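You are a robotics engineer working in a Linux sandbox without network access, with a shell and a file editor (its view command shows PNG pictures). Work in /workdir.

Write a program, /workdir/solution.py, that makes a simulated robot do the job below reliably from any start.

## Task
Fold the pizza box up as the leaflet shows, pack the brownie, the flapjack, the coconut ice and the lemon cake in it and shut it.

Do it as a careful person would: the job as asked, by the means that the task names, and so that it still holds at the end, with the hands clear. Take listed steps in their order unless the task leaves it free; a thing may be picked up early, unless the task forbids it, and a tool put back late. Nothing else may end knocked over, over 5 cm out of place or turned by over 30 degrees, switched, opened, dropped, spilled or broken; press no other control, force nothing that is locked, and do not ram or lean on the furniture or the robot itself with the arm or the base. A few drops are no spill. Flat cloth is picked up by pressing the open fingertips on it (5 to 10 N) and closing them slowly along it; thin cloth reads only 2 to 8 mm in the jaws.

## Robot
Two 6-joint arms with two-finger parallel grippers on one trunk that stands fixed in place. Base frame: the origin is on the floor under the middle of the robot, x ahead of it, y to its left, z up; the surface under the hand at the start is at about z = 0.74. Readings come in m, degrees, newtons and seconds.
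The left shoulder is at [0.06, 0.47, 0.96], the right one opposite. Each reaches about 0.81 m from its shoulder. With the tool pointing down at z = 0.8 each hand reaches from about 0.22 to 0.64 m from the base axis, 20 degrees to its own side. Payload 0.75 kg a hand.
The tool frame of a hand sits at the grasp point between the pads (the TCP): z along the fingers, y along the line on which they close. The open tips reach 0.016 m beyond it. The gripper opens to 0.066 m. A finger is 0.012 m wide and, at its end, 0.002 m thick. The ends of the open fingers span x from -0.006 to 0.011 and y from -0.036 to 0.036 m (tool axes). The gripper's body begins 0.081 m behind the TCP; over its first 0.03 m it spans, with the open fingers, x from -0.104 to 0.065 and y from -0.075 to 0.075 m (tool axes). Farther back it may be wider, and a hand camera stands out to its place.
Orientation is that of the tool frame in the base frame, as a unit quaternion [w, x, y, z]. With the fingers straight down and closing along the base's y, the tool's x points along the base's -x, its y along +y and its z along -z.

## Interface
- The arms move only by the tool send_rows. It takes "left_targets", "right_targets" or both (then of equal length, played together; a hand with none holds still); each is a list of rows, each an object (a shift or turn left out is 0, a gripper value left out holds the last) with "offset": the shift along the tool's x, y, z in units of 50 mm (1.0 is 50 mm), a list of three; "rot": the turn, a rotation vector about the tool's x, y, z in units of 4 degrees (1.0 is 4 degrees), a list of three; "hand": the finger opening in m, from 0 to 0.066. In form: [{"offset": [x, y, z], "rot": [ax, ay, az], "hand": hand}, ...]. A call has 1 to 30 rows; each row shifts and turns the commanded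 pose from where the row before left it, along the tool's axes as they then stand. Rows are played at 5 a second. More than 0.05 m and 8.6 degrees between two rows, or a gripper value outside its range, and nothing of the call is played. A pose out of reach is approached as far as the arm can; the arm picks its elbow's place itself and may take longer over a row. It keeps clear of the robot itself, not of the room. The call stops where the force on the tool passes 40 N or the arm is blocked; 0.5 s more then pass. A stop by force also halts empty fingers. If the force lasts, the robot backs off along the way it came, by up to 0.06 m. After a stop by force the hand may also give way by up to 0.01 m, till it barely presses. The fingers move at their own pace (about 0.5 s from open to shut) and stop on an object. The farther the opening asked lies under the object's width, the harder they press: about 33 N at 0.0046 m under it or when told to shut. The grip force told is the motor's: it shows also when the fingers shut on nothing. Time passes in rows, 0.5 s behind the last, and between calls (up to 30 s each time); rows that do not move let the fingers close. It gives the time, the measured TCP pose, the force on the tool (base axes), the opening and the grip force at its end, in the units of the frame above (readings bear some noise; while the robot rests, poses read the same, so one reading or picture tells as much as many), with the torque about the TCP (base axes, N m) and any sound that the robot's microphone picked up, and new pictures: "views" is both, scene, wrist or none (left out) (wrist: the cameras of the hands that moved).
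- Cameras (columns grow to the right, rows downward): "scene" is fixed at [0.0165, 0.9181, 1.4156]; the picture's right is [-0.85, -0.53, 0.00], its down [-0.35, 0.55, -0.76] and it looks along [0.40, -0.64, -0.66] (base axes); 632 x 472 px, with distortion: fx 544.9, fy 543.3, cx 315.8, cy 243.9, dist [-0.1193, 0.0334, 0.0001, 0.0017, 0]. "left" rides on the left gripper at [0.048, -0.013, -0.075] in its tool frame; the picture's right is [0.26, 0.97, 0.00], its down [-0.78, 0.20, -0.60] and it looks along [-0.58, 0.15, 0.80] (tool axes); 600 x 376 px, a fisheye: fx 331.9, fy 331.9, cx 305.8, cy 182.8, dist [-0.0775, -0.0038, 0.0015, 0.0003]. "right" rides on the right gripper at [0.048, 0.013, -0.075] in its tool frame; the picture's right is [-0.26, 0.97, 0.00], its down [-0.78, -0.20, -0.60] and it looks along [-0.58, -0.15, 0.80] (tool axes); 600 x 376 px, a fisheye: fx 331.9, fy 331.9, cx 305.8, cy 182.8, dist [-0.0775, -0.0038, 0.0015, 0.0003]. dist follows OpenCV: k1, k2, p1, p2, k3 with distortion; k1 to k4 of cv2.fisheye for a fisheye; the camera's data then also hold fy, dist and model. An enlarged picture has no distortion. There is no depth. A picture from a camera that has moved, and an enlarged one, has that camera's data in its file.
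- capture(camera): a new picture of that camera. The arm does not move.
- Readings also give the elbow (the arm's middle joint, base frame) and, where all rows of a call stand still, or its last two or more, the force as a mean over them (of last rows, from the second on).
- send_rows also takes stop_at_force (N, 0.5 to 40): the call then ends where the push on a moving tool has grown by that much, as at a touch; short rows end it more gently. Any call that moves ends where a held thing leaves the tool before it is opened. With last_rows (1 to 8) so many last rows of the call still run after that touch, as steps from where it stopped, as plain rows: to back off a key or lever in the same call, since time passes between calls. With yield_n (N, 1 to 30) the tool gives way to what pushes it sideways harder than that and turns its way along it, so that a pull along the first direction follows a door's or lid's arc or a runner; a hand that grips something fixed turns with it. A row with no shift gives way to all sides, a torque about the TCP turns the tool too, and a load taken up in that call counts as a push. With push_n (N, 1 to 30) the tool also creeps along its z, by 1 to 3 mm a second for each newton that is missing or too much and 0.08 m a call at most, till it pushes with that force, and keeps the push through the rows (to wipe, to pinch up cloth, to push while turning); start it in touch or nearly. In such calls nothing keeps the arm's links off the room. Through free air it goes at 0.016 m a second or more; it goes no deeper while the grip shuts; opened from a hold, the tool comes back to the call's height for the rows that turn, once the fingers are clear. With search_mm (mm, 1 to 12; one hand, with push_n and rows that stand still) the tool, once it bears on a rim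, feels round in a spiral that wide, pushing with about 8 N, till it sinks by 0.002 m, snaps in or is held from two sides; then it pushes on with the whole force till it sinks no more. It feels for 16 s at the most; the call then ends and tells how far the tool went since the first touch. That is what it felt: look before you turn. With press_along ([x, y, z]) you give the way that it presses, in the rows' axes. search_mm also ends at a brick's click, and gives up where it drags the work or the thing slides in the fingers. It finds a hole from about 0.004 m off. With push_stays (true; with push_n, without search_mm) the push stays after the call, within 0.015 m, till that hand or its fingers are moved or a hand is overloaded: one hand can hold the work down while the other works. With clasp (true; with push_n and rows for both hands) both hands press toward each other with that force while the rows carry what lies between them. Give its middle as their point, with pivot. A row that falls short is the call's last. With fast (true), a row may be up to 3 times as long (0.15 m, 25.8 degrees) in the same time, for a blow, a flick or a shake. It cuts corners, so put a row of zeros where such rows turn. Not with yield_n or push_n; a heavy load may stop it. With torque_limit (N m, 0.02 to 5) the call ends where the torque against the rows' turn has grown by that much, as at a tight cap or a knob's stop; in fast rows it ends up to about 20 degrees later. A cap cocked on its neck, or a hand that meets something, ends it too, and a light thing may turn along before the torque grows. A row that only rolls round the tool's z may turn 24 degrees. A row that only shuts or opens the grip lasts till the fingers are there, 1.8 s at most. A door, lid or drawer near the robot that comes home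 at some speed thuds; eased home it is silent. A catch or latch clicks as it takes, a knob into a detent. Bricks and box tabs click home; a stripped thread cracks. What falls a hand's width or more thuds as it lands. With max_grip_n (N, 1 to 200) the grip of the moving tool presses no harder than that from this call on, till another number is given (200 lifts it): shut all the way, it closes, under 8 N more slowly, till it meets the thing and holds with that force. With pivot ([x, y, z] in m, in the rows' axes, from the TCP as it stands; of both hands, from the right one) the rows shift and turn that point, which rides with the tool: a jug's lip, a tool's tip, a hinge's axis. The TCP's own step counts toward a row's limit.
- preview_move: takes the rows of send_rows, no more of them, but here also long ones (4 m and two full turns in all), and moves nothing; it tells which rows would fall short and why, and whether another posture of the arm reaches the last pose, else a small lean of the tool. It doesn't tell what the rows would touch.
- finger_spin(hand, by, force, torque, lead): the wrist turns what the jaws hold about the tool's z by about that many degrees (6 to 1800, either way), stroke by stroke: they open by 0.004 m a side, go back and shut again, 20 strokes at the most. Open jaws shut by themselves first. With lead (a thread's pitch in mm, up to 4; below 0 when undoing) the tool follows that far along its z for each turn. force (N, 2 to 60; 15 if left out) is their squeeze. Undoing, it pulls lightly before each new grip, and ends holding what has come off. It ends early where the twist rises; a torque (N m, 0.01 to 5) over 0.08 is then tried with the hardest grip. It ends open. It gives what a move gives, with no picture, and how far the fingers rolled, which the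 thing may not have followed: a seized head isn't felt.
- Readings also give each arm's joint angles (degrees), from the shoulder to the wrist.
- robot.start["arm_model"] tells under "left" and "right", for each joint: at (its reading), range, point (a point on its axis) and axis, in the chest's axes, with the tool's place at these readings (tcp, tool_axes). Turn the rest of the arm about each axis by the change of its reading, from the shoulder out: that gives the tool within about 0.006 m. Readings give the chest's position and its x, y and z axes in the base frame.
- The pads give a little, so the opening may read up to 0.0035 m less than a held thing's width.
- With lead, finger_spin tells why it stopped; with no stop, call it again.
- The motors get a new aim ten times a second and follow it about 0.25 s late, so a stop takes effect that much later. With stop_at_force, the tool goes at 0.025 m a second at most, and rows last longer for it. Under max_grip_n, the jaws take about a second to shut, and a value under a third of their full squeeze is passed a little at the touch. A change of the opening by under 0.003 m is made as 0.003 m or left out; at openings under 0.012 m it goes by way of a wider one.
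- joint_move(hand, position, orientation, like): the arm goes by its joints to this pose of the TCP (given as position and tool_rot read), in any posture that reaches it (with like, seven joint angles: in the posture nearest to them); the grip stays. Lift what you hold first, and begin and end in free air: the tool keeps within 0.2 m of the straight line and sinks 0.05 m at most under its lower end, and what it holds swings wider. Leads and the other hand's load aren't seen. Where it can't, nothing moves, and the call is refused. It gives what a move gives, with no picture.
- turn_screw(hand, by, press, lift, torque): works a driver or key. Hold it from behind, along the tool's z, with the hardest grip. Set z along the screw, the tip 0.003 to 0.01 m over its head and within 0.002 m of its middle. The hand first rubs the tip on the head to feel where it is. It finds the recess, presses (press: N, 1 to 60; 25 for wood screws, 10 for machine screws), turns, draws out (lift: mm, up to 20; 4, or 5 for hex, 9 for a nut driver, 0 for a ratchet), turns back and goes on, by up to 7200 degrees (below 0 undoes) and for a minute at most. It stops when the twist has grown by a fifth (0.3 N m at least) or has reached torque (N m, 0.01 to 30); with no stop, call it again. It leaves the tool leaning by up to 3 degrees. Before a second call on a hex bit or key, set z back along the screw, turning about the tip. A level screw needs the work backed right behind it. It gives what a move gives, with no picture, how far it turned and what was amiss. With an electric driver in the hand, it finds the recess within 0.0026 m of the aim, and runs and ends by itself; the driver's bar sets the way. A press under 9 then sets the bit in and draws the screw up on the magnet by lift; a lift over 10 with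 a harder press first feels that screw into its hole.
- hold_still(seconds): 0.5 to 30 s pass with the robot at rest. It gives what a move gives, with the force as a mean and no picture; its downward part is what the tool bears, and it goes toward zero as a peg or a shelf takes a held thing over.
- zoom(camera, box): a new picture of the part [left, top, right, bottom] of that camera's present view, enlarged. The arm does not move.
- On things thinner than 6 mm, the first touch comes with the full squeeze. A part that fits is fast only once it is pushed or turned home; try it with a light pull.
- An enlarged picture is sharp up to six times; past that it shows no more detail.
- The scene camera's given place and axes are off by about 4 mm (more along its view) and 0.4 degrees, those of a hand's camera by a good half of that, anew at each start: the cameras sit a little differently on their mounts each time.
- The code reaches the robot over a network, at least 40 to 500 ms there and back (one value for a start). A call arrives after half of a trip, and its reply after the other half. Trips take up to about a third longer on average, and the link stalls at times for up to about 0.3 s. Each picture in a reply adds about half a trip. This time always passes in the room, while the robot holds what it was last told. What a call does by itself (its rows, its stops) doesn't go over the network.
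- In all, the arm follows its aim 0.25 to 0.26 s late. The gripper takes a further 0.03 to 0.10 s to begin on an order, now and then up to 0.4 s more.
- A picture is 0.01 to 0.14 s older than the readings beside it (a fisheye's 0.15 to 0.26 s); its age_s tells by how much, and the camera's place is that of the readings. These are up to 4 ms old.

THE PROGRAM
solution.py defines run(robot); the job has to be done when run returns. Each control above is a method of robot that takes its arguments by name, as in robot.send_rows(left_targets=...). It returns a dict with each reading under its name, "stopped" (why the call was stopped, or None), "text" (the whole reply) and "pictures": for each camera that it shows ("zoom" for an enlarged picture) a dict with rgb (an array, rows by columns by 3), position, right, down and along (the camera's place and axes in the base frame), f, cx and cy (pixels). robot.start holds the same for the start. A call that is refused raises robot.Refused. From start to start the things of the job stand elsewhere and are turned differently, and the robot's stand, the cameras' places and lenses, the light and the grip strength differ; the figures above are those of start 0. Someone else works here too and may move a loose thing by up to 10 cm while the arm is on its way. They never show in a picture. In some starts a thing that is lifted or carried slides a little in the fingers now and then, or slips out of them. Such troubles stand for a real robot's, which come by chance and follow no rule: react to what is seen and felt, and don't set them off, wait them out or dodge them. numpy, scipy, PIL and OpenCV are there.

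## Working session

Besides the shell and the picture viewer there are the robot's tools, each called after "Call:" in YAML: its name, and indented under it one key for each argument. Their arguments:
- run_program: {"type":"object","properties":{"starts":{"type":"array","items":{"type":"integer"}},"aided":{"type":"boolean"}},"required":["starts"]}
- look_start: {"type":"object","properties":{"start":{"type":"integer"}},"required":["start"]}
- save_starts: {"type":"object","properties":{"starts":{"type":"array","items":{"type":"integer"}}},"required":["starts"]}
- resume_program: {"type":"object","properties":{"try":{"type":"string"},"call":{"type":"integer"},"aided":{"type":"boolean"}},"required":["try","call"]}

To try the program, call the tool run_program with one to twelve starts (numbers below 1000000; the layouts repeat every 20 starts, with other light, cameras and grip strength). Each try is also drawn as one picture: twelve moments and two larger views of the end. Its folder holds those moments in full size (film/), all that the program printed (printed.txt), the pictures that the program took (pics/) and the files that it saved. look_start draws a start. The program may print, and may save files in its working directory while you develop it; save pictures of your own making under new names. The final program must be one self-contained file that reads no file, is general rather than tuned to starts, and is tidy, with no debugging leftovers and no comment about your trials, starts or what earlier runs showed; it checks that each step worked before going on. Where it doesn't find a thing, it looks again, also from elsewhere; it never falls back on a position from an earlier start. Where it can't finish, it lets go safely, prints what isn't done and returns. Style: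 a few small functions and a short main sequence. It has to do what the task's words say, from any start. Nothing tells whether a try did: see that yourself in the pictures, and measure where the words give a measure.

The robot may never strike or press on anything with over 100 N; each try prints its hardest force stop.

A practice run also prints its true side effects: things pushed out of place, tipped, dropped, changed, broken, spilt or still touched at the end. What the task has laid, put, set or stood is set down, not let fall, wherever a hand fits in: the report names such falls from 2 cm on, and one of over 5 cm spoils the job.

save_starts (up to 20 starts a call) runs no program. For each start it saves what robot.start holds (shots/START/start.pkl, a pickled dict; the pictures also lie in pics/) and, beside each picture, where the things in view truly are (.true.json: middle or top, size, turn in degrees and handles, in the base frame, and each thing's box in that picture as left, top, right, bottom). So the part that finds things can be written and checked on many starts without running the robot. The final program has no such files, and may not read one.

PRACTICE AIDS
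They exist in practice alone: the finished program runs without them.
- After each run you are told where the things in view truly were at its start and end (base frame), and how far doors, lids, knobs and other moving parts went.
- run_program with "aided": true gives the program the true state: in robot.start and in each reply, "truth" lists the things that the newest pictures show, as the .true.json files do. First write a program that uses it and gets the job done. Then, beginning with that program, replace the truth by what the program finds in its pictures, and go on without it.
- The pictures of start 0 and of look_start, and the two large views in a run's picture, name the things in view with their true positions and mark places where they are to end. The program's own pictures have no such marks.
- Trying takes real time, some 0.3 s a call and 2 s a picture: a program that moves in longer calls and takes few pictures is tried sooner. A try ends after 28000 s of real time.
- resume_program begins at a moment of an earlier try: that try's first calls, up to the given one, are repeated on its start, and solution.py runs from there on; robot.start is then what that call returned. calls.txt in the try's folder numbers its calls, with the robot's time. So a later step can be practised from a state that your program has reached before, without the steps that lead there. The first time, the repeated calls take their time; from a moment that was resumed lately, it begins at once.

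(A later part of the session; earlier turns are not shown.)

```bash
cd /workdir; cat sum.sh; cat mk.sh; wc -l dev/*.py
```

```text
#!/usr/bin/env python3
"""sum.sh [starts...] (env R run, S first stage regex, V=1 verbose): compact summary of a run's logs"""
import sys,re,os,glob
run=os.environ.get('R') or sorted(os.listdir('/workdir/runs'))[-1][:3]
for d in sorted(glob.glob(f'/workdir/runs/{run}_start*'),key=lambda d:int(d.split('start')[1])):
    n=d.split('start')[1]
    if sys.argv[1:] and n not in sys.argv[1:]: continue
    out,old,on,place=f'\n#{n}',{},not os.environ.get('S'),None
    gauge=(0,0,0)
    for f in sorted(glob.glob(f'/workdir/runs/*_start{n}/log.txt')):
        g=re.findall(r'cal place \[(.*)\]',open(f).read())
        if g and f.split('/')[3][:3]<=run: gauge=[float(x) for x in g[0].split()]
    for l in open(d+'/log.txt'):
        l=l.strip(); add=''
        if l.startswith('---'):
            if os.environ.get('S') and re.search(os.environ['S'],l): on=True
            if os.environ.get('E') and re.search(os.environ['E'],l): on=False
            add='\n '+l[4:].replace('fold_','')+':'
        elif l.startswith('--'): add=' |'
        elif l.startswith(('seen','UNSEEN')):
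            m=re.search(r'(\d+) \[(.*?)\] e(\S+) n(\S+) ?(.*)',l); p=[int(x) for x in m[2].split(',')]; e=[int(x)-round(g) for x,g in zip(m[3].split(','),gauge)]
            if l[0]=='U': add+=f' UNSEEN{m[1]}({m[4]})'
            if not place or max(abs(a-b) for a,b in zip(p,place))>12: add+=f' [{m[2]}]'
            place=p
            if max(abs(e[0]),abs(e[1]),2*abs(e[2]))>4 and l[0]=='s': add+=' e'+','.join(map(str,e))
            for k,v,err in re.findall(r'(\w+)=(-?\d+)(?:\((\S+)\))?',m[5]):
                v,err=int(v),int(err or 0); o=old.get(k,(0,0))
                if abs(v-o[0])>(2 if v<10 else 6) or abs(err)>7 and abs(err-o[1])>5: add+=f' {k}={v}'+(f'({err:+})' if err else ''); old[k]=v,err
        elif l.startswith('STOP '): add=' STOP'+(re.findall(r'at (\d+) N',l) or ['slip'])[0]
        elif l.startswith('STOPPED'): add=' NOREACH' if 'reach' in l else ''
        elif l.startswith('REACH'): add=' GUARD'+l.split()[1]
        elif l.startswith('HEARD'): add=' '+re.search(r'heard: ([^\'"]*)',l)[1]
        elif l.startswith('reached'): add=' r'+l.split()[1]
        elif l.startswith('room'): w=l.split(); add=f' room{w[1]},{w[2]}' if min(int(w[1]),int(w[2]))<2 else ''
        elif l.startswith('carry'): add=' >pull' if 'pull' in l else ' >'
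        elif l.startswith('CKPT'): add=' @'+l.split()[2]
        elif l.startswith('cal place'): add=' '+l[10:]
        elif l.startswith(('TROUBLE','MOVED','REFUSED','cake','File','Error')): add=' '+l[:150]
        if on or l.startswith('TROUBLE'): out+=add
    print(out,end='')
print()
#!/bin/bash
# mk.sh [extra dev files]: the program, plus e.g. "dbg e1"
cd /workdir; out=""; for f in arm see cake cal room ops lid pack main "$@"; do out="$out dev/$f.py"; done; cat $out > solution.py; python3 -m py_compile solution.py; date
  285 dev/arm.py
   43 dev/cake.py
   67 dev/cal.py
  149 dev/dbg.py
    2 dev/e1.py
   19 dev/e_id.py
    7 dev/e_loc.py
   16 dev/e_run.py
   37 dev/e_s1.py
  120 dev/lid.py
   33 dev/main.py
  351 dev/ops.py
  118 dev/pack.py
  181 dev/room.py
  237 dev/see.py
 1665 total
```

```bash
cd /workdir; cat dev/see.py dev/room.py
```

```text
# ------------------------------------------------------------------ the box as hinged panels
def mirrored(half):
    return half + [(-u, v) for u, v in half[::-1]]


def make_panels():
    """name: (parent, middle of its crease, direction from the crease outward, outline), all as laid flat."""
    panels = {
        'floor': (None, (0, 0), 0, mirrored([(86.5, -91.6), (86.5, 91.6)])),
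        'front': ('floor', (0, -91.6), -90, mirrored([(88.5, -142.6), (88.5, -91.6)])),
        'top': ('front', (0, -142.6), -90, mirrored([(84.5, -149.3), (84.5, -142.6)])),
        'inner': ('top', (0, -149.3), -90, mirrored([(31, -198), (32, -201), (64, -201), (65, -198), (82, -198),
                                                     (84.5, -149.3)])),
        'back': ('floor', (0, 91.6), 90, mirrored([(87, 91.6), (87, 143)])),
        'lid': ('back', (0, 143), 90, mirrored([(81.6, 143), (81.6, 316)])),
        'flap': ('lid', (0, 316), 90, mirrored([(78, 316), (66.5, 358.5)]))}
    wing = [(81.6, 150), (91, 151.5), (99, 156), (108, 166), (117, 179), (126, 196), (126, 293), (81.6, 309.5)]
    ear = [(90, 88.3), (136.5, 88.3), (136.5, 127), (126, 147.5), (90, 147.5)]
    for name, s in (('near', -1), ('far', 1)):
        outline = [(86.5 * s, -88.3), (138 * s, -88.3), (138 * s, 88.3), (86.5 * s, 88.3)]
        panels[f'{name} side'] = ('floor', (86.5 * s, 0), 90 - 90 * s, outline)
        panels[f'{name} wing'] = ('lid', (81.6 * s, 245), 90 - 90 * s, [(u * s, v) for u, v in wing])
        for end, e in (('front', -1), ('back', 1)):
            panels[f'{name} {end} ear'] = (f'{name} side', (113 * s, 88.3 * e), 90 * e, [(u * s, v * e) for u, v in ear])
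    return panels


def edge_points(outline):
    """Points along an outline in the card's middle plane, with their outward normals."""
    corners = np.c_[outline, np.full(len(outline), 1.5)]
    sense = np.sign(cv2.contourArea(np.float32(outline), True))
    found = [(a + (b - a) * s / norm(b - a), sense * np.cross(b - a, Z) / norm(b - a))
             for a, b in zip(corners, np.roll(corners, -1, 0)) for s in np.arange(3, norm(b - a) - 2, 4)]
    return np.array(found).transpose(1, 0, 2)


PANELS = make_panels()
NAMES = list(PANELS)
EDGES = [edge_points(outline) for *_, outline in PANELS.values()]
EDGE_OWNER = np.concatenate([np.full(edge.shape[1], i) for i, edge in enumerate(EDGES)])
EDGE_POINT, EDGE_NORMAL = np.concatenate(EDGES, 1)


class Box:
    """Where the box lies (x, y, yaw) and how far each of its creases is folded.

    `doubts` tells how unsure some of the folds are, and `outcomes` what else the last step may have led to."""

    def __init__(self, place, folds=None):
        self.place, self.folds = np.array(place, float), dict(folds or dict.fromkeys(NAMES, 0.0))
        self.doubts, self.outcomes = {}, []

    def bent(self, folds):
        return Box(self.place, {**self.folds, **folds})

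    def guesses(self):
        return [self.bent(folds) for folds in ({}, *self.outcomes)]

    def expect(self, name, fold, doubt):
        self.folds[name], self.doubts[name] = fold, doubt

    def axes(self):
        return rot(Z, self.place[2])

    def at(self, u, v, z=0):
        return vec(*self.place[:2], 0) + self.axes() @ vec(u, v, z)

    def frames(self):
        """For each panel, the turn and shift that take it from the flat blank into the world."""
        frames = {None: (self.axes(), self.at(0, 0))}
        for name, (parent, crease, outward, _) in PANELS.items():
            (R, t), pivot = frames[parent], vec(*crease, 1.5)
            fold = rot(vec(sin(outward), -cos(outward), 0), self.folds[name])
            frames[name] = R @ fold, t + R @ (pivot - fold @ pivot)
        return [np.array([frames[name][k] for name in NAMES]) for k in (0, 1)]

    def point(self, name, u, v, z=1.5):
        """Where the point (u, v, z) of the flat blank now is, on the named panel."""
        R, t = (part[NAMES.index(name)] for part in self.frames())
        return R @ vec(u, v, z) + t

    def top(self):
        return max(guess.edges(Z)[0][:, 2].max() for guess in self.guesses())

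    def edges(self, eye, which=slice(None)):
        """Edge points as they show from `eye`, their outward normals and the directions they run in."""
        R, t = (part[EDGE_OWNER[which]] for part in self.frames())
        p, out = np.einsum('nij,nj->ni', R, EDGE_POINT[which]) + t, np.einsum('nij,nj->ni', R, EDGE_NORMAL[which])
        face = R[:, :, 2] * np.sign(np.sum(R[:, :, 2] * (eye - p), 1))[:, None]
        return p + 1.5 * face * (np.sum(out * (eye - p), 1) < 0)[:, None], out, np.cross(face, out)

    def covers(self, eye, points):
        """Whether the rays from `eye` through the points meet the box."""
        hit = np.zeros(len(points), bool)
        for (*_, outline), R, t in zip(PANELS.values(), *self.frames()):
            o, d = (eye - t) @ R, (points - eye) @ R
            s = (1.5 - o[2]) / (d[:, 2] + 1e-9)
            corners = cv2.convexHull(np.float32(outline))[:, 0]
            a, b = np.roll(corners, -1, 0) - corners, (o + s[:, None] * d)[:, None, :2] - corners
            hit |= (s > 0) & np.all(a[:, 0] * b[..., 1] > a[:, 1] * b[..., 0], 1)
        return hit

    def outline(self, eye):
        """The edge points on the box's silhouette from `eye`, and unit steps from them away from the box."""
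        p, out, along = self.edges(eye)
        away = np.cross(along, p - eye)
        away *= (np.sign(np.sum(away * out, 1)) / norm(away))[:, None]
        inside, outside, farther = self.covers(eye, np.concatenate([p + s * away for s in (-3.5, 3, 7)])).reshape(3, -1)
        which = np.flatnonzero(inside & ~outside & ~farther)
        return which, p[which], away[which]


# ------------------------------------------------------------------ seeing the box
CARD = vec(215, 182, 135)


class View:
    """A hand camera's picture. `kind` is 1 on card, -1 on the table and 0 elsewhere."""

    def __init__(self, picture, hand):
        self.picture, self.hand, self.q = picture, hand, hand.q.copy()
        self.develop()

    def develop(self):
        """Apply the hand's calibration as it now stands."""
        self.eye, self.axes = self.hand.camera(self.q, self.hand.offsets, self.hand.mount_error)
        self.rgb = cv2.GaussianBlur(np.float32(self.picture['rgb'] * self.hand.gains), (0, 0), 0.7)
        self.contrast = self.rgb[..., 0] - self.rgb[..., 2]
        self.warmth = self.contrast / (self.rgb.sum(2) + 60)
        self.kind = np.float32(self.warmth > 0.08) - np.float32(self.warmth < -0.04)

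    def balance(self):
        """Take the camera's colour cast from the card, if the picture shows enough of it."""
        card = self.rgb[(self.warmth > 0.07) & (self.picture['rgb'].max(2) < 250)]
        if len(card) > 25000:
            gains = self.hand.gains * CARD / np.median(card, 0)
            self.hand.gains = gains / gains.mean()
            self.develop()
        return self

    def project(self, points, nudge=np.zeros(6)):
        """Pixels of world points; `nudge` shifts and turns the camera about the hand's fingertips."""
        pivot = self.eye + self.axes @ vec(0, 30, 100)
        d = ((points - pivot - nudge[:3]) @ rot(nudge[3:]) + pivot - self.eye) @ self.axes
        r, c = norm(d[..., :2]) + 1e-9, self.picture
        t = np.minimum(np.arctan2(r, d[..., 2]), 1.5)
        t = t * np.polyval([*c['dist'][3::-1], 1], t * t) / r
        return d[..., :2] * t[..., None] * (c['f'], c['fy']) + (c['cx'], c['cy'])

    def sample(self, image, pixels, order=1):
        return ndimage.map_coordinates(image, [pixels[..., 1], pixels[..., 0]], order=order)

    def agreement(self, box):
        """How many points of the box's silhouette have card just inside and table just outside, and how many have not."""
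        _, p, away = box.outline(self.eye)
        inside, outside = (self.sample(self.kind, self.project(p + s * away), 0) for s in (-3, 3))
        return np.sum((inside > 0) & (outside < 0)), np.sum((inside < 0) | (outside > 0))

    def score(self, box):
        return np.subtract(*self.agreement(box))

    def search(self, box, reach, spin):
        """The box at the best of a grid of places around its own."""
        _, p, away = box.outline(self.eye)
        steps = np.arange(-reach, reach + 1, 10.0)
        shifts = np.stack(np.meshgrid(steps, steps, [0]), -1).reshape(-1, 1, 3)
        centre, best = box.at(0, 0), (-np.inf, 0)
        for turn in np.arange(-spin, spin + 1, 3.0):
            inside, outside = (self.sample(self.kind, self.project(
                (p[::4] + s * away[::4] - centre) @ rot(Z, turn).T + centre + shifts), 0) for s in (-9, 9))
            scores = np.sum((inside > 0) & (outside < 0), 1) - 0.5 * np.sum((inside < 0) | (outside > 0), 1)
            if scores.max() > best[0]:
                best = scores.max(), vec(*shifts[scores.argmax(), 0, :2], turn)
        return Box(box.place + best[1], box.folds)

    def edge_offsets(self, pixels, normals, reach):
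        """Distances along the normals to the nearest change from card to table (NaN where there is none)."""
        steps = np.arange(-reach - 3, reach + 3.1, 0.5)
        line = pixels[:, None] + steps[:, None] * normals[:, None]
        contrast, kind = self.sample(self.contrast, line), self.sample(self.kind, line, 0)
        slope = contrast[:, 4:-8] - contrast[:, 8:-4]
        strength = np.where((kind[:, :-12] > 0) & (kind[:, 12:] < 0), slope, 0) * (1 - 0.3 * abs(steps[6:-6]) / reach)
        rows, best = np.arange(len(pixels)), np.clip(strength.argmax(1), 1, slope.shape[1] - 2)
        before, at, after = (slope[rows, best + k] for k in (-1, 0, 1))
        fine = np.clip(0.5 * (before - after) / np.minimum(before - 2 * at + after, -1e-3), -1, 1)
        return np.where(strength[rows, best] > 10, steps[6:-6][best] + 0.5 * fine, np.nan)

    def fit(self, box, place_sd, camera_sd, fold_sd):
        """Fit the box's place, its folds and the camera to the silhouette.

        Returns the fitted box, the camera's nudge, the covariance and the number of edge points that agree."""
        names = list(fold_sd)
        sd = np.r_[np.repeat(place_sd, (2, 1)), np.repeat(camera_sd, 3), [fold_sd[name] for name in names]]
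        x = np.zeros(len(sd))
        model = lambda x: Box(box.place + x[:3], {**box.folds, **{n: box.folds[n] + d for n, d in zip(names, x[9:])}})
        for reach in (30, 20, 12, 7, 4, 3):
            which, p, away = model(x).outline(self.eye)
            pixels = self.project(p, x[3:9])
            normals = self.project(p + away, x[3:9]) - pixels
            normals /= norm(normals)[:, None] + 1e-9
            offsets = self.edge_offsets(pixels, normals, reach)
            which, pixels, normals, offsets = (a[np.isfinite(offsets)] for a in (which, pixels, normals, offsets))
            J = np.transpose([np.sum((self.project(model(y).edges(self.eye, which)[0], y[3:9]) - pixels) * normals, 1)
                              for y in x + 1e-4 * np.eye(len(x))]) / 1e-4
            step, scale = np.zeros(len(x)), max(0.6, reach / 6)
            for _ in range(10):
                weight = 0.3 / (scale ** 2 + (offsets - J @ step) ** 2)
                information = J.T @ (J * weight[:, None]) + np.diag(sd ** -2.0)
                step = np.linalg.solve(information, J.T @ (weight * offsets) - x / sd ** 2)
            x = x + step
        return model(x), x[3:9], np.linalg.inv(information), np.sum(abs(offsets - J @ step) < 1.2)

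    def refold(self, box, name, doubt):
        """The box with one fold at the angle, near its own, that matches the picture best."""
        trials = [(box.bent({name: box.folds[name] + change}), change)
                  for change in np.arange(-3 * doubt, 3 * doubt + 1, 4) if box.folds[name] + change > -20]
        return max(trials, key=lambda trial: self.score(trial[0]) - (trial[1] / doubt) ** 2)[0]

    def follow(self, box, reach=60, spin=12):
        """Bring the box's place and folds up to date, if the picture shows it well; tells whether it does."""
        fits = []
        for guess in box.guesses():
            for seen, favour in ((guess, 6), (self.search(guess, reach, spin), 0)):
                seen = self.fit(seen, (8, 3), (0.5, 0.15), {})[0]
                for name in (name for name, doubt in box.doubts.items() if doubt > 8):
                    seen = self.refold(seen, name, box.doubts[name])
                seen, _, covariance, _ = self.fit(seen, (8, 3), (0.5, 0.15), box.doubts)
                fits.append((self.score(seen) + favour, seen, covariance))
        _, seen, covariance = max(fits, key=lambda fit: fit[0])
        agreeing, against = self.agreement(seen)
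        if agreeing < 30 or against > 0.2 * agreeing:
            return False
        box.place, box.folds, box.outcomes = seen.place, seen.folds, []
        box.doubts = dict(zip(box.doubts, np.maximum(3.5, np.sqrt(np.diag(covariance)[9:]))))
        return True


# ------------------------------------------------------------------ finding room
CELL = 5.0
XS, YS = np.arange(60, 860, CELL), np.arange(-520, 920, CELL)
CELLS = np.stack(np.meshgrid(XS, YS, [0.0], indexing='ij'), -1)[:, :, 0]
PLACES = np.mgrid[240:481:10, 20:441:14, -32:33:8].reshape(3, -1).T.astype(float)
HANDY_PLACE = vec(370, 160, 0)
ENOUGH, AMPLE = 7, 20


class Table:
    """Where the slab lies, where the table's near edge is, and how far back it is clear at each y."""

    def __init__(self, views, box, cakes):
        bare = box.covers(box.at(0, 0, 1e5), CELLS.reshape(-1, 3)).reshape(CELLS.shape[:2])
        for view in views:
            bare |= (view.sample(view.warmth, view.project(CELLS), 0) < -0.055) & (norm(CELLS - view.eye) < 3 * view.eye[2])
        bare = ndimage.binary_closing(bare, iterations=2)
        slab = ~bare & (np.min([norm(CELLS[..., :2] - cake[:2]) for cake in cakes], 0) < 90)
        run = np.zeros(bare.shape)
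        for i in range(len(XS)):
            run[i] = (run[i - 1] + CELL) * (bare[i] | slab[i])
        rows = run.max(0) > 200
        ends = XS[run.argmax(0)]
        self.near = np.percentile((ends - run.max(0))[rows], 30) + CELL
        self.far = ndimage.minimum_filter1d(np.interp(YS, YS[rows], ends[rows]), 5)
        self.slab = CELL * (ndimage.distance_transform_edt(~slab) - ndimage.distance_transform_edt(slab))

    def off_slab(self, points):
        cells = np.array([points[..., 0] - XS[0], points[..., 1] - YS[0]]) / CELL
        return ndimage.map_coordinates(self.slab, cells[..., None], order=1, mode='nearest')[..., 0]

    def clearance(self, points):
        """How far the points are from the leaflet and the other things at the back, and from the slab."""
        x, y, z = np.moveaxis(points, -1, 0)
        return np.minimum(np.interp(y, YS, self.far) + LEAFLET_SLOPE * z - x, np.maximum(self.off_slab(points), z - 30))


def off_platform(points):
    """How far the points are from the platform that the arms stand on."""
    return np.maximum(points[..., 0] - 178, np.maximum(points[..., 2] - 100, 20 - points[..., 2]))


class Bench:
    """The two hands, the box, the cakes and the table, as far as they are known."""

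    def __init__(self, robot):
        self.robot, self.left, self.right = robot, Hand(robot, 'left'), Hand(robot, 'right')
        self.left.other, self.right.other = self.right, self.left
        self.box = self.cakes = self.table = None
        self.stops = 0

    def moved(self, points, places):
        """Where the points would be if they went with the box to each of the places."""
        turns = rot(Z, places[:, 2] - self.box.place[2])
        return (points - self.box.at(0, 0)) @ turns.transpose(0, 2, 1) + (places * (1, 1, 0))[:, None]

    def box_room(self, places):
        points = self.moved(self.box.edges(Z)[0][::5], places)
        corners = self.moved(np.array([self.box.at(-86.5, v) for v in (-90, 90)]), places)
        return np.minimum(np.minimum(self.table.clearance(points), off_platform(points) + 10).min(1),
                          corners[..., 0].min(1) - self.table.near) + 5

    def hand_room(self, hand, way, places):
        """The least room that the hand has along the way, in mm, with a degree of a joint's range as 1.5 mm."""
        q, room, turns = NEUTRAL, np.inf, rot(Z, places[:, 2] - self.box.place[2])
        for p, R, gap, load in [(vec(*way[0][0][:2], max(110, way[0][0][2])), *way[0][1:3], FREE), *way]:
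            shape = np.r_[[0 * X, Y * gap / 2, -Y * gap / 2], hull(gap)]
            points, joints = self.moved(p + shape @ R.T, places), posture(hand.side, p, R)
            q = posture(hand.side, points[:, 0], turns @ R, q)
            true, read = (kinematics(hand.side, joints + k * (hand.give(joints, load)[0] - hand.offsets)) for k in (0, 1))
            drift = read[0] - true[0] + shape @ (read[1] - true[1]).T
            room = np.minimum(room, np.min([
                1.5 * slack(q - hand.offsets), self.table.clearance(points[:, 3:]).min(1),
                off_platform(points[:, 3:] + drift[3:]).min(1), off_platform(points[:, 3:]).min(1) + 4,
                points[:, :3, 0].min(1) - self.table.near + 100 * (p[2] > 12)], 0))
        return room

    def rooms(self, options, places):
        """The room for each option, a list of (hand, way), at each place; the earlier options are preferred."""
        return np.array([np.minimum(AMPLE, np.min([self.hand_room(*part, places) for part in option], 0)) - 0.5 * i
                         for i, option in enumerate(options.values())])

    def room(self, options):
        return self.rooms(options, self.box.place[None]).max()

    def choose(self, options):
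        return list(options)[self.rooms(options, self.box.place[None]).argmax()]

    def look_over(self, u, v, turn=-90):
        """Look at the box from above the point (u, v), or at the same part of it from as near as the left hand can go."""
        self.right.park()
        self.left.height = max(110, self.box.top() + 35)
        p, yaw = self.box.at(u, v, max(125, self.left.height)), self.box.place[2] + turn
        target = p + 70 * vec(cos(yaw), sin(yaw), 0)
        poses = [(spot, tool(atan(*(target - spot)[1::-1]) + swerve), OPEN, FREE)
                 for spot in np.linspace(p, vec(310, 280, p[2] + 40), 7) for swerve in (0, 30, -30)]
        self.left.travel(*poses[self.choose({i: [(self.left, [pose])] for i, pose in enumerate(poses)})][:3])
        return self.left.look().follow(self.box)

    def inspect(self, u, v, turn=-90):
        """See how the box lies; if it is not where it was, search for it from higher up."""
        for du, dv, y, yaw in ((0, 0, 0, 0), (-40, 40, 100, -90), (40, 70, -60, 40), (0, -50, 160, -30)):
            if self.look_over(u + du, v + dv, turn):
                return
            self.left.travel(vec(290, max(160, self.box.place[1] + 70 + y), max(240, self.left.height)), tool(yaw), OPEN)
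            self.box.doubts = {name: max(doubt, 10) for name, doubt in self.box.doubts.items()}
            self.left.look().follow(self.box, 130, 45)
        raise Trouble('the box is not to be seen clearly')

    def handles(self):
        """The ways to take the box by a standing side, which may lean in as long as its ears are straight."""
        box = self.box
        return {(name, turn, lean): [(self.left, [(box.bent({name: box.folds[name] + lean}).point(name, u, 0),
                                                   tool(box.place[2] + turn, lean, box.place[2] + 90 + 90 * np.sign(u)), 34, FREE)])]
                for lean in (0, 20) for name, u in (('near side', -115), ('far side', 115)) for turn in (-90, 90)
                if box.folds[name] > 50 and not (lean and box.folds[f'{name[:-5]} back ear'] > 20)}

    def carry(self, way, place):
        """Slide the box to a new place by the side that `way` leads to."""
        hand, box, (p, R, opening, _) = self.left, self.box, way[0]
        hand.travel(p + 50 * Z, R, opening)
        hand.go(p, R)
        hand.grip(0, 28)
        places = np.linspace(box.place, place, 5)[1:]
        hand.move(*[(point[0], rot(Z, yaw - box.place[2]) @ R, None, FREE)
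                    for point, yaw in zip(self.moved(p[None], places), places[:, 2])], step=20)
        box.place = place.copy()
        hand.grip(22, 200)
        hand.go(hand.goal()[0] + 50 * Z)

    def arrange(self, options):
        """Slide the box to a better place if none of the options has room where it is; tells whether it was moved."""
        room = lambda places: np.minimum(self.rooms(options, places).max(0), self.box_room(places))
        here, handles = self.box.place[None], self.handles()
        if room(here)[0] >= ENOUGH - 4 + 5 * self.stops or not handles:
            return False
        path = [here + t * (PLACES - here) for t in (0.25, 0.5, 0.75, 1)]
        clear = np.min([self.box_room(places) for places in path], 0) > min(ENOUGH, self.box_room(here)[0] - 3)
        reach = np.minimum(self.rooms(handles, here), np.min([self.rooms(handles, places) for places in path], 0))
        worth = np.where(clear & (reach.max(0) > 0), room(PLACES), -np.inf)
        best = np.argmax(worth - 0.025 * norm((PLACES - HANDY_PLACE) * (1, 1, 4)))
        if worth[best] < room(here)[0] + 4:
            return False
        handle = list(handles)[reach[:, best].argmax()]
        self.carry(handles[handle][0][1], PLACES[best])
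        if self.box.folds[handle[0]] < 80:
            self.box.expect(handle[0], self.box.folds[handle[0]] + 4, 4)
        return True

    def prepare(self, options, *viewpoint):
        """Bring the box to where one of options() has room, and return the key of the option to use."""
        for _ in range(2):
            if not self.arrange(options()):
                break
            self.inspect(*viewpoint)
        return self.choose(options())

    def withdraw(self):
        """Let go with both hands and park them, whichever can go first."""
        self.right.retreat()
        self.left.retreat()
        for hand in (self.right, self.left, self.right):
            with suppress(Stopped):
                hand.park()

    def persist(self, what, done, step, tries):
        """Repeat a step till done() sees that it has worked; after a stop the hands draw back first."""
        self.stops = 0
        for tries_left in range(tries, -1, -1):
            try:
                if done():
                    self.box.doubts.clear()
                    return
                if tries_left:
                    step()
            except Stopped:
                self.stops += 1
                self.withdraw()
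        raise Trouble(what)
```

```bash
cd /workdir; cat dev/ops.py
```

```text
# ------------------------------------------------------------------ creasing a panel with one hand
WIDTH = {'side': 51.5, 'wing': 44.4, 'flap': 42.5, 'inner': 55.4, 'front': 58.5}
LEEWAY = {'side': 55, 'wing': 30}
EARS = ('near back ear', 'far back ear', 'near front ear', 'far front ear')


def springback(angle):
    """The angle at which a crease rests after it has been folded to `angle`."""
    return max(0, 0.58 * (angle - 12))


class Straddle:
    """A hand astride a crease: one fingertip, `inside` from it, pins the card while the other works the panel."""

    def __init__(self, hand, box, name, shift, twist):
        _, (u, v), outward, _ = PANELS['top' if name == 'inner' else name]
        self.hand, self.crease, self.out = hand, box.at(u, v + shift, 3), box.axes() @ vec(cos(outward), sin(outward), 0)
        self.upright, self.twist = tool(box.place[2] - (90 if outward % 180 == 0 else 0)), twist
        self.width, self.rest = WIDTH[name.split()[-1]], max(0, box.folds[name])
        self.rolled, self.reached = name == 'front', self.rest
        self.detour = 10 * self.out * (self.rolled and self.rest < 15)
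        self.inside = min(40, 62 - self.width * cos(self.rest) - 0.06 * self.rest)
        self.force, self.wanted, self.extra = 0 * Z, 18 * Z, Z
        self.lean, self.lag, self.borne = 0, 0, 1

    def way(self):
        """The hand's course through a pass, under a usual load."""
        course = ((-4, OPEN, 0), (12, 60, 4), (20, 58, 4), (28, 54, 4), (36, 46, 4), (45, 20, 4))
        return [(*self.at(lean, gap)[:3], push(-26 * Z - drag * self.out)) for lean, gap, drag in course]

    def at(self, lean, gap, opening=None, z=0):
        """The waypoint at a lean toward the card's middle. A sideways twist keeps the wrist from straightening."""
        twist, lean = self.twist * np.clip(lean - 16, 0, 18), lean + self.lag
        n = self.out * cos(lean) + Z * sin(lean)
        anchor = self.crease - self.inside * self.out + (z + 6 * abs(sin(twist))) * Z
        return (anchor + n * gap / 2, rot(n, twist) @ rot(np.cross(self.out, Z), lean) @ self.upright,
                gap if opening is None else opening, push(self.force, n * gap * (0.5 - self.borne)))

    def slid(self):
        """How far the pinning fingertip has gone inward, with the card or over it."""
        p, R = self.hand.pose()
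        return (self.crease - p + R[:, 1] * np.sign(R[:, 1] @ self.out) * self.hand.gap / 2) @ self.out - self.inside

    def step(self, press, drag, lean, gap, opening, squeeze):
        """Go to a lean, pressing down and dragging inward, with corrections for how the last step ended."""
        hand, slid, n = self.hand, self.slid(), self.hand.pose()[1][:, 1]
        wanted = press * Z + max(0, min(drag, 0.38 * hand.force[2]) - 0.3 * max(0, slid - 4)) * self.out
        self.extra = np.clip(self.extra + (0.3, 0.3, 0.5) * (self.wanted - hand.force), (-7, -7, -9), (7, 7, 11))
        self.wanted, self.force = wanted, -wanted - self.extra
        self.lag = np.clip(self.lag + 0.5 * (self.lean - np.degrees(np.arctan(n[2] / (n @ self.out)))), -4, 4) * (lean > 5)
        self.lean = lean
        return hand.move(self.at(lean, gap, opening, np.clip(slid, 0, 12) * sin(lean)), step=8, max_grip_n=squeeze)

    def share(self):
        """The part of the press that the pinning fingertip bears."""
        hand = self.hand
        turning = 1000 * hand.moment @ np.cross(Z, self.out) + TIP[2] * hand.force @ self.out
        return 0.5 + turning / (hand.gap * max(hand.force[2], 5))

    def land(self):
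        """Set the pinning fingertip on the card and the other beyond the panel's edge."""
        self.hand.travel(*self.at(0, OPEN, z=110)[:3])
        self.lean, self.borne = (-2.8, 0.8) if self.rest < 4 else (-2, 1)
        p, *rest = self.at(self.lean, OPEN, z=self.width * sin(self.rest) + 8)
        self.hand.move(*[(p + self.detour + z * Z, *rest) for z in (55, 0) if self.detour.any()], (p, *rest))
        self.hand.settle(2.5)
        way, self.force = self.at(self.lean, OPEN), -14 * Z
        self.hand.move(way, self.at(self.lean, OPEN), step=15)

    def level(self, press, drag, opening):
        """Bring the press up to strength, with a little of it on the outer fingertip so that it is down on the table."""
        for _ in range(6):
            self.step(press, drag, self.lean, self.hand.gap, opening, 5)
            error = 0.8 - self.share()
            if abs(error) < 0.13 and self.hand.force[2] > press - 2.5:
                return
            self.borne += min(error, 0.5) if error > -0.13 else -0.45

    def rise(self, lean):
        """The panel's angle less the hand's lean, while the panel's edge stays where it met the finger."""
        return np.degrees(np.arcsin(min(0.75, sin(self.rest) + self.inside / self.width * sin(lean))))

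    def span(self, lean):
        return self.inside * cos(lean) + self.width * cos(self.rise(lean))

    def least(self, angle, lean):
        """The fingers' gap at which the panel stands at `angle`."""
        if angle - lean < 86:
            return self.inside * cos(lean) + self.width * cos(angle + 4 - lean)
        return self.inside * sin(angle) / sin(angle - lean)

    def angle(self):
        """How far the panel is folded, going by the fingers' gap."""
        angles = np.arange(self.lean, 175.0)
        return np.interp(-self.hand.gap, [-self.least(angle, self.lean) for angle in angles], angles)

    def pinched(self, angle, vigour):
        """Lean over with the panel's edge between the fingers; tells whether the edge stayed with them."""
        hand, firm = self.hand, np.interp(self.rest + 5 * self.rolled, (3, 4, 9), (1, 0.5, 0))
        for lean in (self.lean + 0.4, -1.3, 0, 2, 5, 9, 14, 19, 25, 31) if firm > 0.7 else (2, 8, 15, 22, 29, 36, 41, 45):
            hold = firm * vigour * np.interp(lean, (-3, 0, 2, 19, 31), (0.3, 0.85, 1, 1, 0.8))
            squeeze = 7.5 - lean / 10 + 11 * hold
            gap, least = hand.gap + self.span(lean) - self.span(self.lean), self.least(angle, lean) if lean > 9 else 0
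            held = self.step(22 + 8.5 * firm, max(min(4, lean / 4), 12 * hold), lean,
                             max(least, gap - 0.5), max(least - 1, gap - 3 - squeeze / 4), squeeze)
            if not held or self.rise(lean) < 22 and hand.gap < gap - 2.5 - squeeze / 8 and lean > 2:
                return False
            self.reached = lean + self.rise(lean) + 2 if self.rise(lean) < 22 else self.angle()
            if self.reached > angle - 4 or lean > 25 and self.inside + self.slid() < 5:
                return False
        return firm < 0.7

    def fold(self, angle, vigour):
        """Pinch the panel's edge, lean the hand and close it, till the panel is at `angle` or goes no farther."""
        hand, least = self.hand, self.least(angle, 45)
        self.land()
        if self.rest < 4:
            self.level(24, 0, OPEN)
        self.step(24 if self.rest < 4 else 20, 0, self.lean, 62, 60, 5)
        hand.grip(54, 5)
        if self.rest < 4:
            self.level(30, 2, 54)
            self.borne += 0.2
        if not self.pinched(angle, vigour):
            return
        while self.reached < angle - 4 and self.rise(45) > 31:
            gap = hand.gap
            self.step(24, 4, 45, max(least, gap - 5), max(least - 2, gap - 7), 5 if gap > 0.75 * self.inside else 14)
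            self.reached = self.angle()
            if hand.gap > gap - 1 or self.inside + self.slid() < 5:
                return

    def pull(self, distance):
        """Draw the box outward with the pinning fingertip, which catches in the crease of the half-raised panel."""
        self.land()
        self.force = 4 * self.out - 10 * Z
        start = self.at(6, OPEN)
        self.crease = self.crease + (distance + self.inside) * self.out
        self.hand.move(start, self.at(6, OPEN), step=8)
        self.force = 0 * Z
        self.hand.move(self.at(6, OPEN, z=4), self.at(6, OPEN, z=100))

    def leave(self):
        """Let the panel spring back while the card is still pinned, then lift off."""
        hand = self.hand
        self.force, self.lag, gap = -10 * Z, 0, hand.gap
        hand.move(self.at(self.lean, gap, hand.opening))
        hand.move(self.at(self.lean, gap + 3), self.at(self.lean / 2, OPEN, max(gap + 3, OPEN - 12)), self.at(1, OPEN),
                  step=12, max_grip_n=200)
        self.force = 0 * Z
        p, *rest = self.at(1, OPEN, z=4)
        hand.move((p, *rest), *[(p - 8 * self.rolled * self.out + z * Z, *rest) for z in (10, 100)])


def straddles(bench, name):
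    leeway = LEEWAY.get(name.split()[-1], 0)
    return {(shift, twist): [(bench.left, Straddle(bench.left, bench.box, name, shift, twist).way())]
            for shift in (0, -leeway, leeway) for twist in (0, 1, -1)}


def crease(bench, name, enough, angle, dwell=0):
    """Fold a panel over to `angle`, pass by pass, till it rests at `enough` degrees or more."""
    box, (_, (u, v), outward, _) = bench.box, PANELS[name]
    viewpoint = lambda out: (u + out * cos(outward), v + out * sin(outward), -90 * (outward % 180 == 0))
    vigours = cycle((1, 1, 1.25, 0.85))

    def done():
        if 0 < box.folds[name] < 22:
            bench.look_over(*viewpoint(-110))
        if box.folds[name] > 55:
            bench.inspect(*viewpoint(-80))
        if box.folds[name] < 60:
            bench.inspect(*viewpoint(10))
        return box.folds[name] >= enough

    def step():
        straddle = Straddle(bench.left, box, name, *bench.prepare(lambda: straddles(bench, name), *viewpoint(10)))
        places = box.place + np.outer((0, 45), straddle.out)
        here, farther = bench.rooms(straddles(bench, name), places).max(0)
        if straddle.rest > 8 and here < min(0, farther - 5) and bench.box_room(places)[1] > -5:
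            straddle.pull(45)
            box.place = places[1]
            return
        try:
            straddle.fold(angle, next(vigours))
        except Stopped:
            bench.stops += 1
        rest = max(straddle.rest, springback(straddle.reached))
        box.expect(name, rest, 3 + 0.35 * (rest - straddle.rest))
        box.doubts.update({ear: 7 for ear in EARS if PANELS[ear][0] == name and straddle.reached > 100})
        if name == 'front' and straddle.reached > 75:
            box.expect('inner', 74, 3)
        if dwell and straddle.reached > angle - 25:
            bench.robot.hold_still(seconds=dwell)
        straddle.leave()

    bench.persist(f'the {name} panel is not folded', done, step, 12)


def fold_sides(bench):
    room = lambda name: min(ENOUGH, bench.room(straddles(bench, name)))
    for name in sorted(('far side', 'near side'), key=room, reverse=True):
        crease(bench, name, 75, 139, 15)


# ------------------------------------------------------------------ the ears and the front
def pin_way(box, u, v, z):
    """The shut fingertips coming down on the box, their broad way across it."""
    return [(box.at(u, v, z + height), tool(box.place[2], 28, box.place[2] - 90), 0, FREE) for height in (45, 8, 1)]


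def pin(hand, way, newtons):
    hand.travel(*way[0][:3])
    hand.move(way[1])
    hand.settle(2)
    hand.move(way[2], (*way[2][:3], push(-newtons * Z)))


def unpin(hand):
    p, R = hand.goal()
    hand.move((p, R, None, FREE), (p + 15 * Z, R, None, FREE), (p - 90 * R[:, 2], R, None, FREE))


def ear_point(box, name, fold, side=90, opening=0, rise=0):
    """The left hand on an ear's faces, with the ear and its side folded that far."""
    su, sv = np.sign(PANELS[name][1])
    bent, turn = box.bent({PANELS[name][0]: side, name: fold}), box.place[2] + su * sv * fold
    return bent.point(name, su * 121, sv * 135) + rise * Z, tool(turn - 90 * su * sv, 12, turn + 90), opening, FREE


def fold_ear(bench, name, angle, dwell):
    """Turn an ear in to `angle` with the left hand, while the right one pins the card."""
    box, left, (su, sv) = bench.box, bench.left, np.sign(PANELS[name][1])
    viewpoint, rest = (-45 * su, 95 * sv, 90 * su - 90), springback(angle) + 4
    pinning = lambda: pin_way(box, -62 * su * (sv < 0), -184, 3)
    turning = lambda first, last: [ear_point(box, name, fold) for fold in np.linspace(first, last, 9)]

    def done():
        bench.inspect(*viewpoint)
        return box.folds[name] > rest - 14

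    def step():
        bench.prepare(lambda: {0: [(bench.right, pinning()), (left, [ear_point(box, name, 0, 78, 36), *turning(0, angle)])]}, *viewpoint)
        start, side = box.folds[name], box.folds[PANELS[name][0]]
        left.travel(*ear_point(box, name, start, side, 36, 45)[:3])
        pin(bench.right, pinning(), 15)
        left.move(ear_point(box, name, start, side, 36))
        left.settle()
        left.grip(0, 20)
        box.expect(name, rest, 12)
        left.move(*turning(start, angle))
        bench.robot.hold_still(seconds=dwell)
        left.move(*turning(angle, rest + 8))
        left.move(ear_point(box, name, rest, 85, 26), ear_point(box, name, rest, 85, 26, 45), max_grip_n=200)
        unpin(bench.right)

    bench.persist(f'the {name} is not folded in', done, step, 4)


LOCKED = {'front': 90, 'top': 78, 'inner': 101, 'near side': 89, 'far side': 89, 'near front ear': 90, 'far front ear': 90}
SPRUNG = {'front': 51, 'top': 2, 'inner': 85, 'near side': 81, 'far side': 81, 'near front ear': 81, 'far front ear': 81}


def roll_point(box, tip, gap, lean, press=0, drag=0):
    """The left hand across the front wall: one fingertip at `tip` (v, z), the other outside and lower by the lean."""
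    R = rot(box.axes() @ X, lean) @ tool(box.place[2], np.interp(gap, (11, 30), (8, 0)), box.place[2])
    return box.at(52, *tip) - R[:, 1] * gap / 2, R, gap, push(box.axes() @ vec(0, drag, -press))


def hold_way(box):
    """The right hand coming down on the faces of the near side."""
    R = rot(box.axes() @ Y, -8) @ tool(box.place[2] + 90, 22, box.place[2] - 90)
    return [(box.at(-92, 8, 36) - back * R[:, 2], R, 34, FREE) for back in (85, 0)]


def press_way(box):
    """The right hand's shut fingertips coming down on the front wall's top."""
    R = tool(box.place[2] + 90, 18, box.place[2] + 177)
    return [(box.at(-58, v, z) - back * R[:, 2], R, 0, push(-newtons * Z))
            for v, z, back, newtons in ((-220, 80, 40, 0), (-84, 110, 40, 0), (-84, 66, 0, 0), (-84, 56, 0, 34))]


def roll_over(hand, other, box):
    """Stand the front wall up, push the inner wall down over the ears and pinch the two walls together.

    The other hand keeps the box from sliding. Ears that get dragged in spring back as the hand eases off."""
    at = lambda *values: roll_point(box, *values)
    _, v, z = (box.point('inner', 0, -184) - box.at(0, 0)) @ box.axes()
    hand.travel(*at((v - 2, 108), 54, 4)[:3])
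    other.travel(*press_way(box)[0][:3])
    other.move(press_way(box)[1], *hold_way(box))
    other.grip(0, 14)
    hand.move(at((v - 2, max(z, 66) + 8), 54, 6), at((min(v + 8, -76), max(z, 70) - 4), 54, 12), at((-76, 65), 52, 18, 1), step=12)
    hand.move(at((-62, 64), 46, 20, 1, 1), step=6, max_grip_n=14)
    for drag in (1.5, 3, 4):
        hand.move(*[at((-53, 64), 42, 20, 0, drag)] * 3, step=4)
        hand.move(at((-54, 52), 40, 18, 3, drag), at((-58, 43), 36, 14, 5, drag), at((-63, 37), 31, 10, 6, 1.5), step=4)
        if rolled := hand.pose()[0][2] < hand.goal()[0][2] + 6:
            break
    other.grip(34, 200)
    other.move(hold_way(box)[0], press_way(box)[1])
    if rolled:
        hand.move(at((-74, 28), 20, 5, 7, 1), at((-82, 20), 11, 0, 5), step=5)
        hand.grip(0, 20)
        hand.move((*at((-83, 19), 10, 0)[:2], None, push(-6 * Z)))
        hand.grip(0, 8)
    return rolled and 6.5 < hand.gap < 17


def press_top(hand, box):
    """Press on the front wall's top, harder and harder, till the tabs click into their slots."""
    hand.look().follow(box, 0, 0)
    away, above, near, on = press_way(box)
    hand.move(near)
    hand.settle(1.5)
    with suppress(Stopped):
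        for newtons in (8, 16, 22, 26, 30, 33, 36):
            hand.move((*on[:3], push(-newtons * Z)))
            if 'click' in hand.reply['text']:
                break
    hand.move(near, above)


def lock_front(bench):
    box, left, right, viewpoint = bench.box, bench.left, bench.right, (-90, -40, 0)
    rolling = lambda: [roll_point(box, *values) for values in (((-105, 90), 54, 6), ((-76, 65), 52, 18), ((-82, 19), 11, 0))]

    def done():
        bench.inspect(*viewpoint)
        return box.folds['front'] > 80 and box.folds['top'] > 60

    def step():
        bench.prepare(lambda: {0: [(right, press_way(box) + hold_way(box)), (left, rolling())]}, *viewpoint)
        outcomes = [SPRUNG]
        try:
            if roll_over(left, right, box):
                outcomes = [LOCKED, {**SPRUNG, 'top': 32}]
                box.folds.update({**LOCKED, 'top': 57, 'inner': 121})
                box.doubts = {}
                press_top(right, box)
        finally:
            box.folds.update(outcomes[0])
            box.outcomes, box.doubts = outcomes[1:], {'front': 5, 'top': 4, 'inner': 6}
        right.move(press_way(box)[0])
        left.grip(min(OPEN, left.gap + 24), 200)
        left.go(left.goal()[0] + 95 * Z)

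    bench.persist('the inner wall is not locked', done, step, 5)
    box.folds.update(LOCKED)
```

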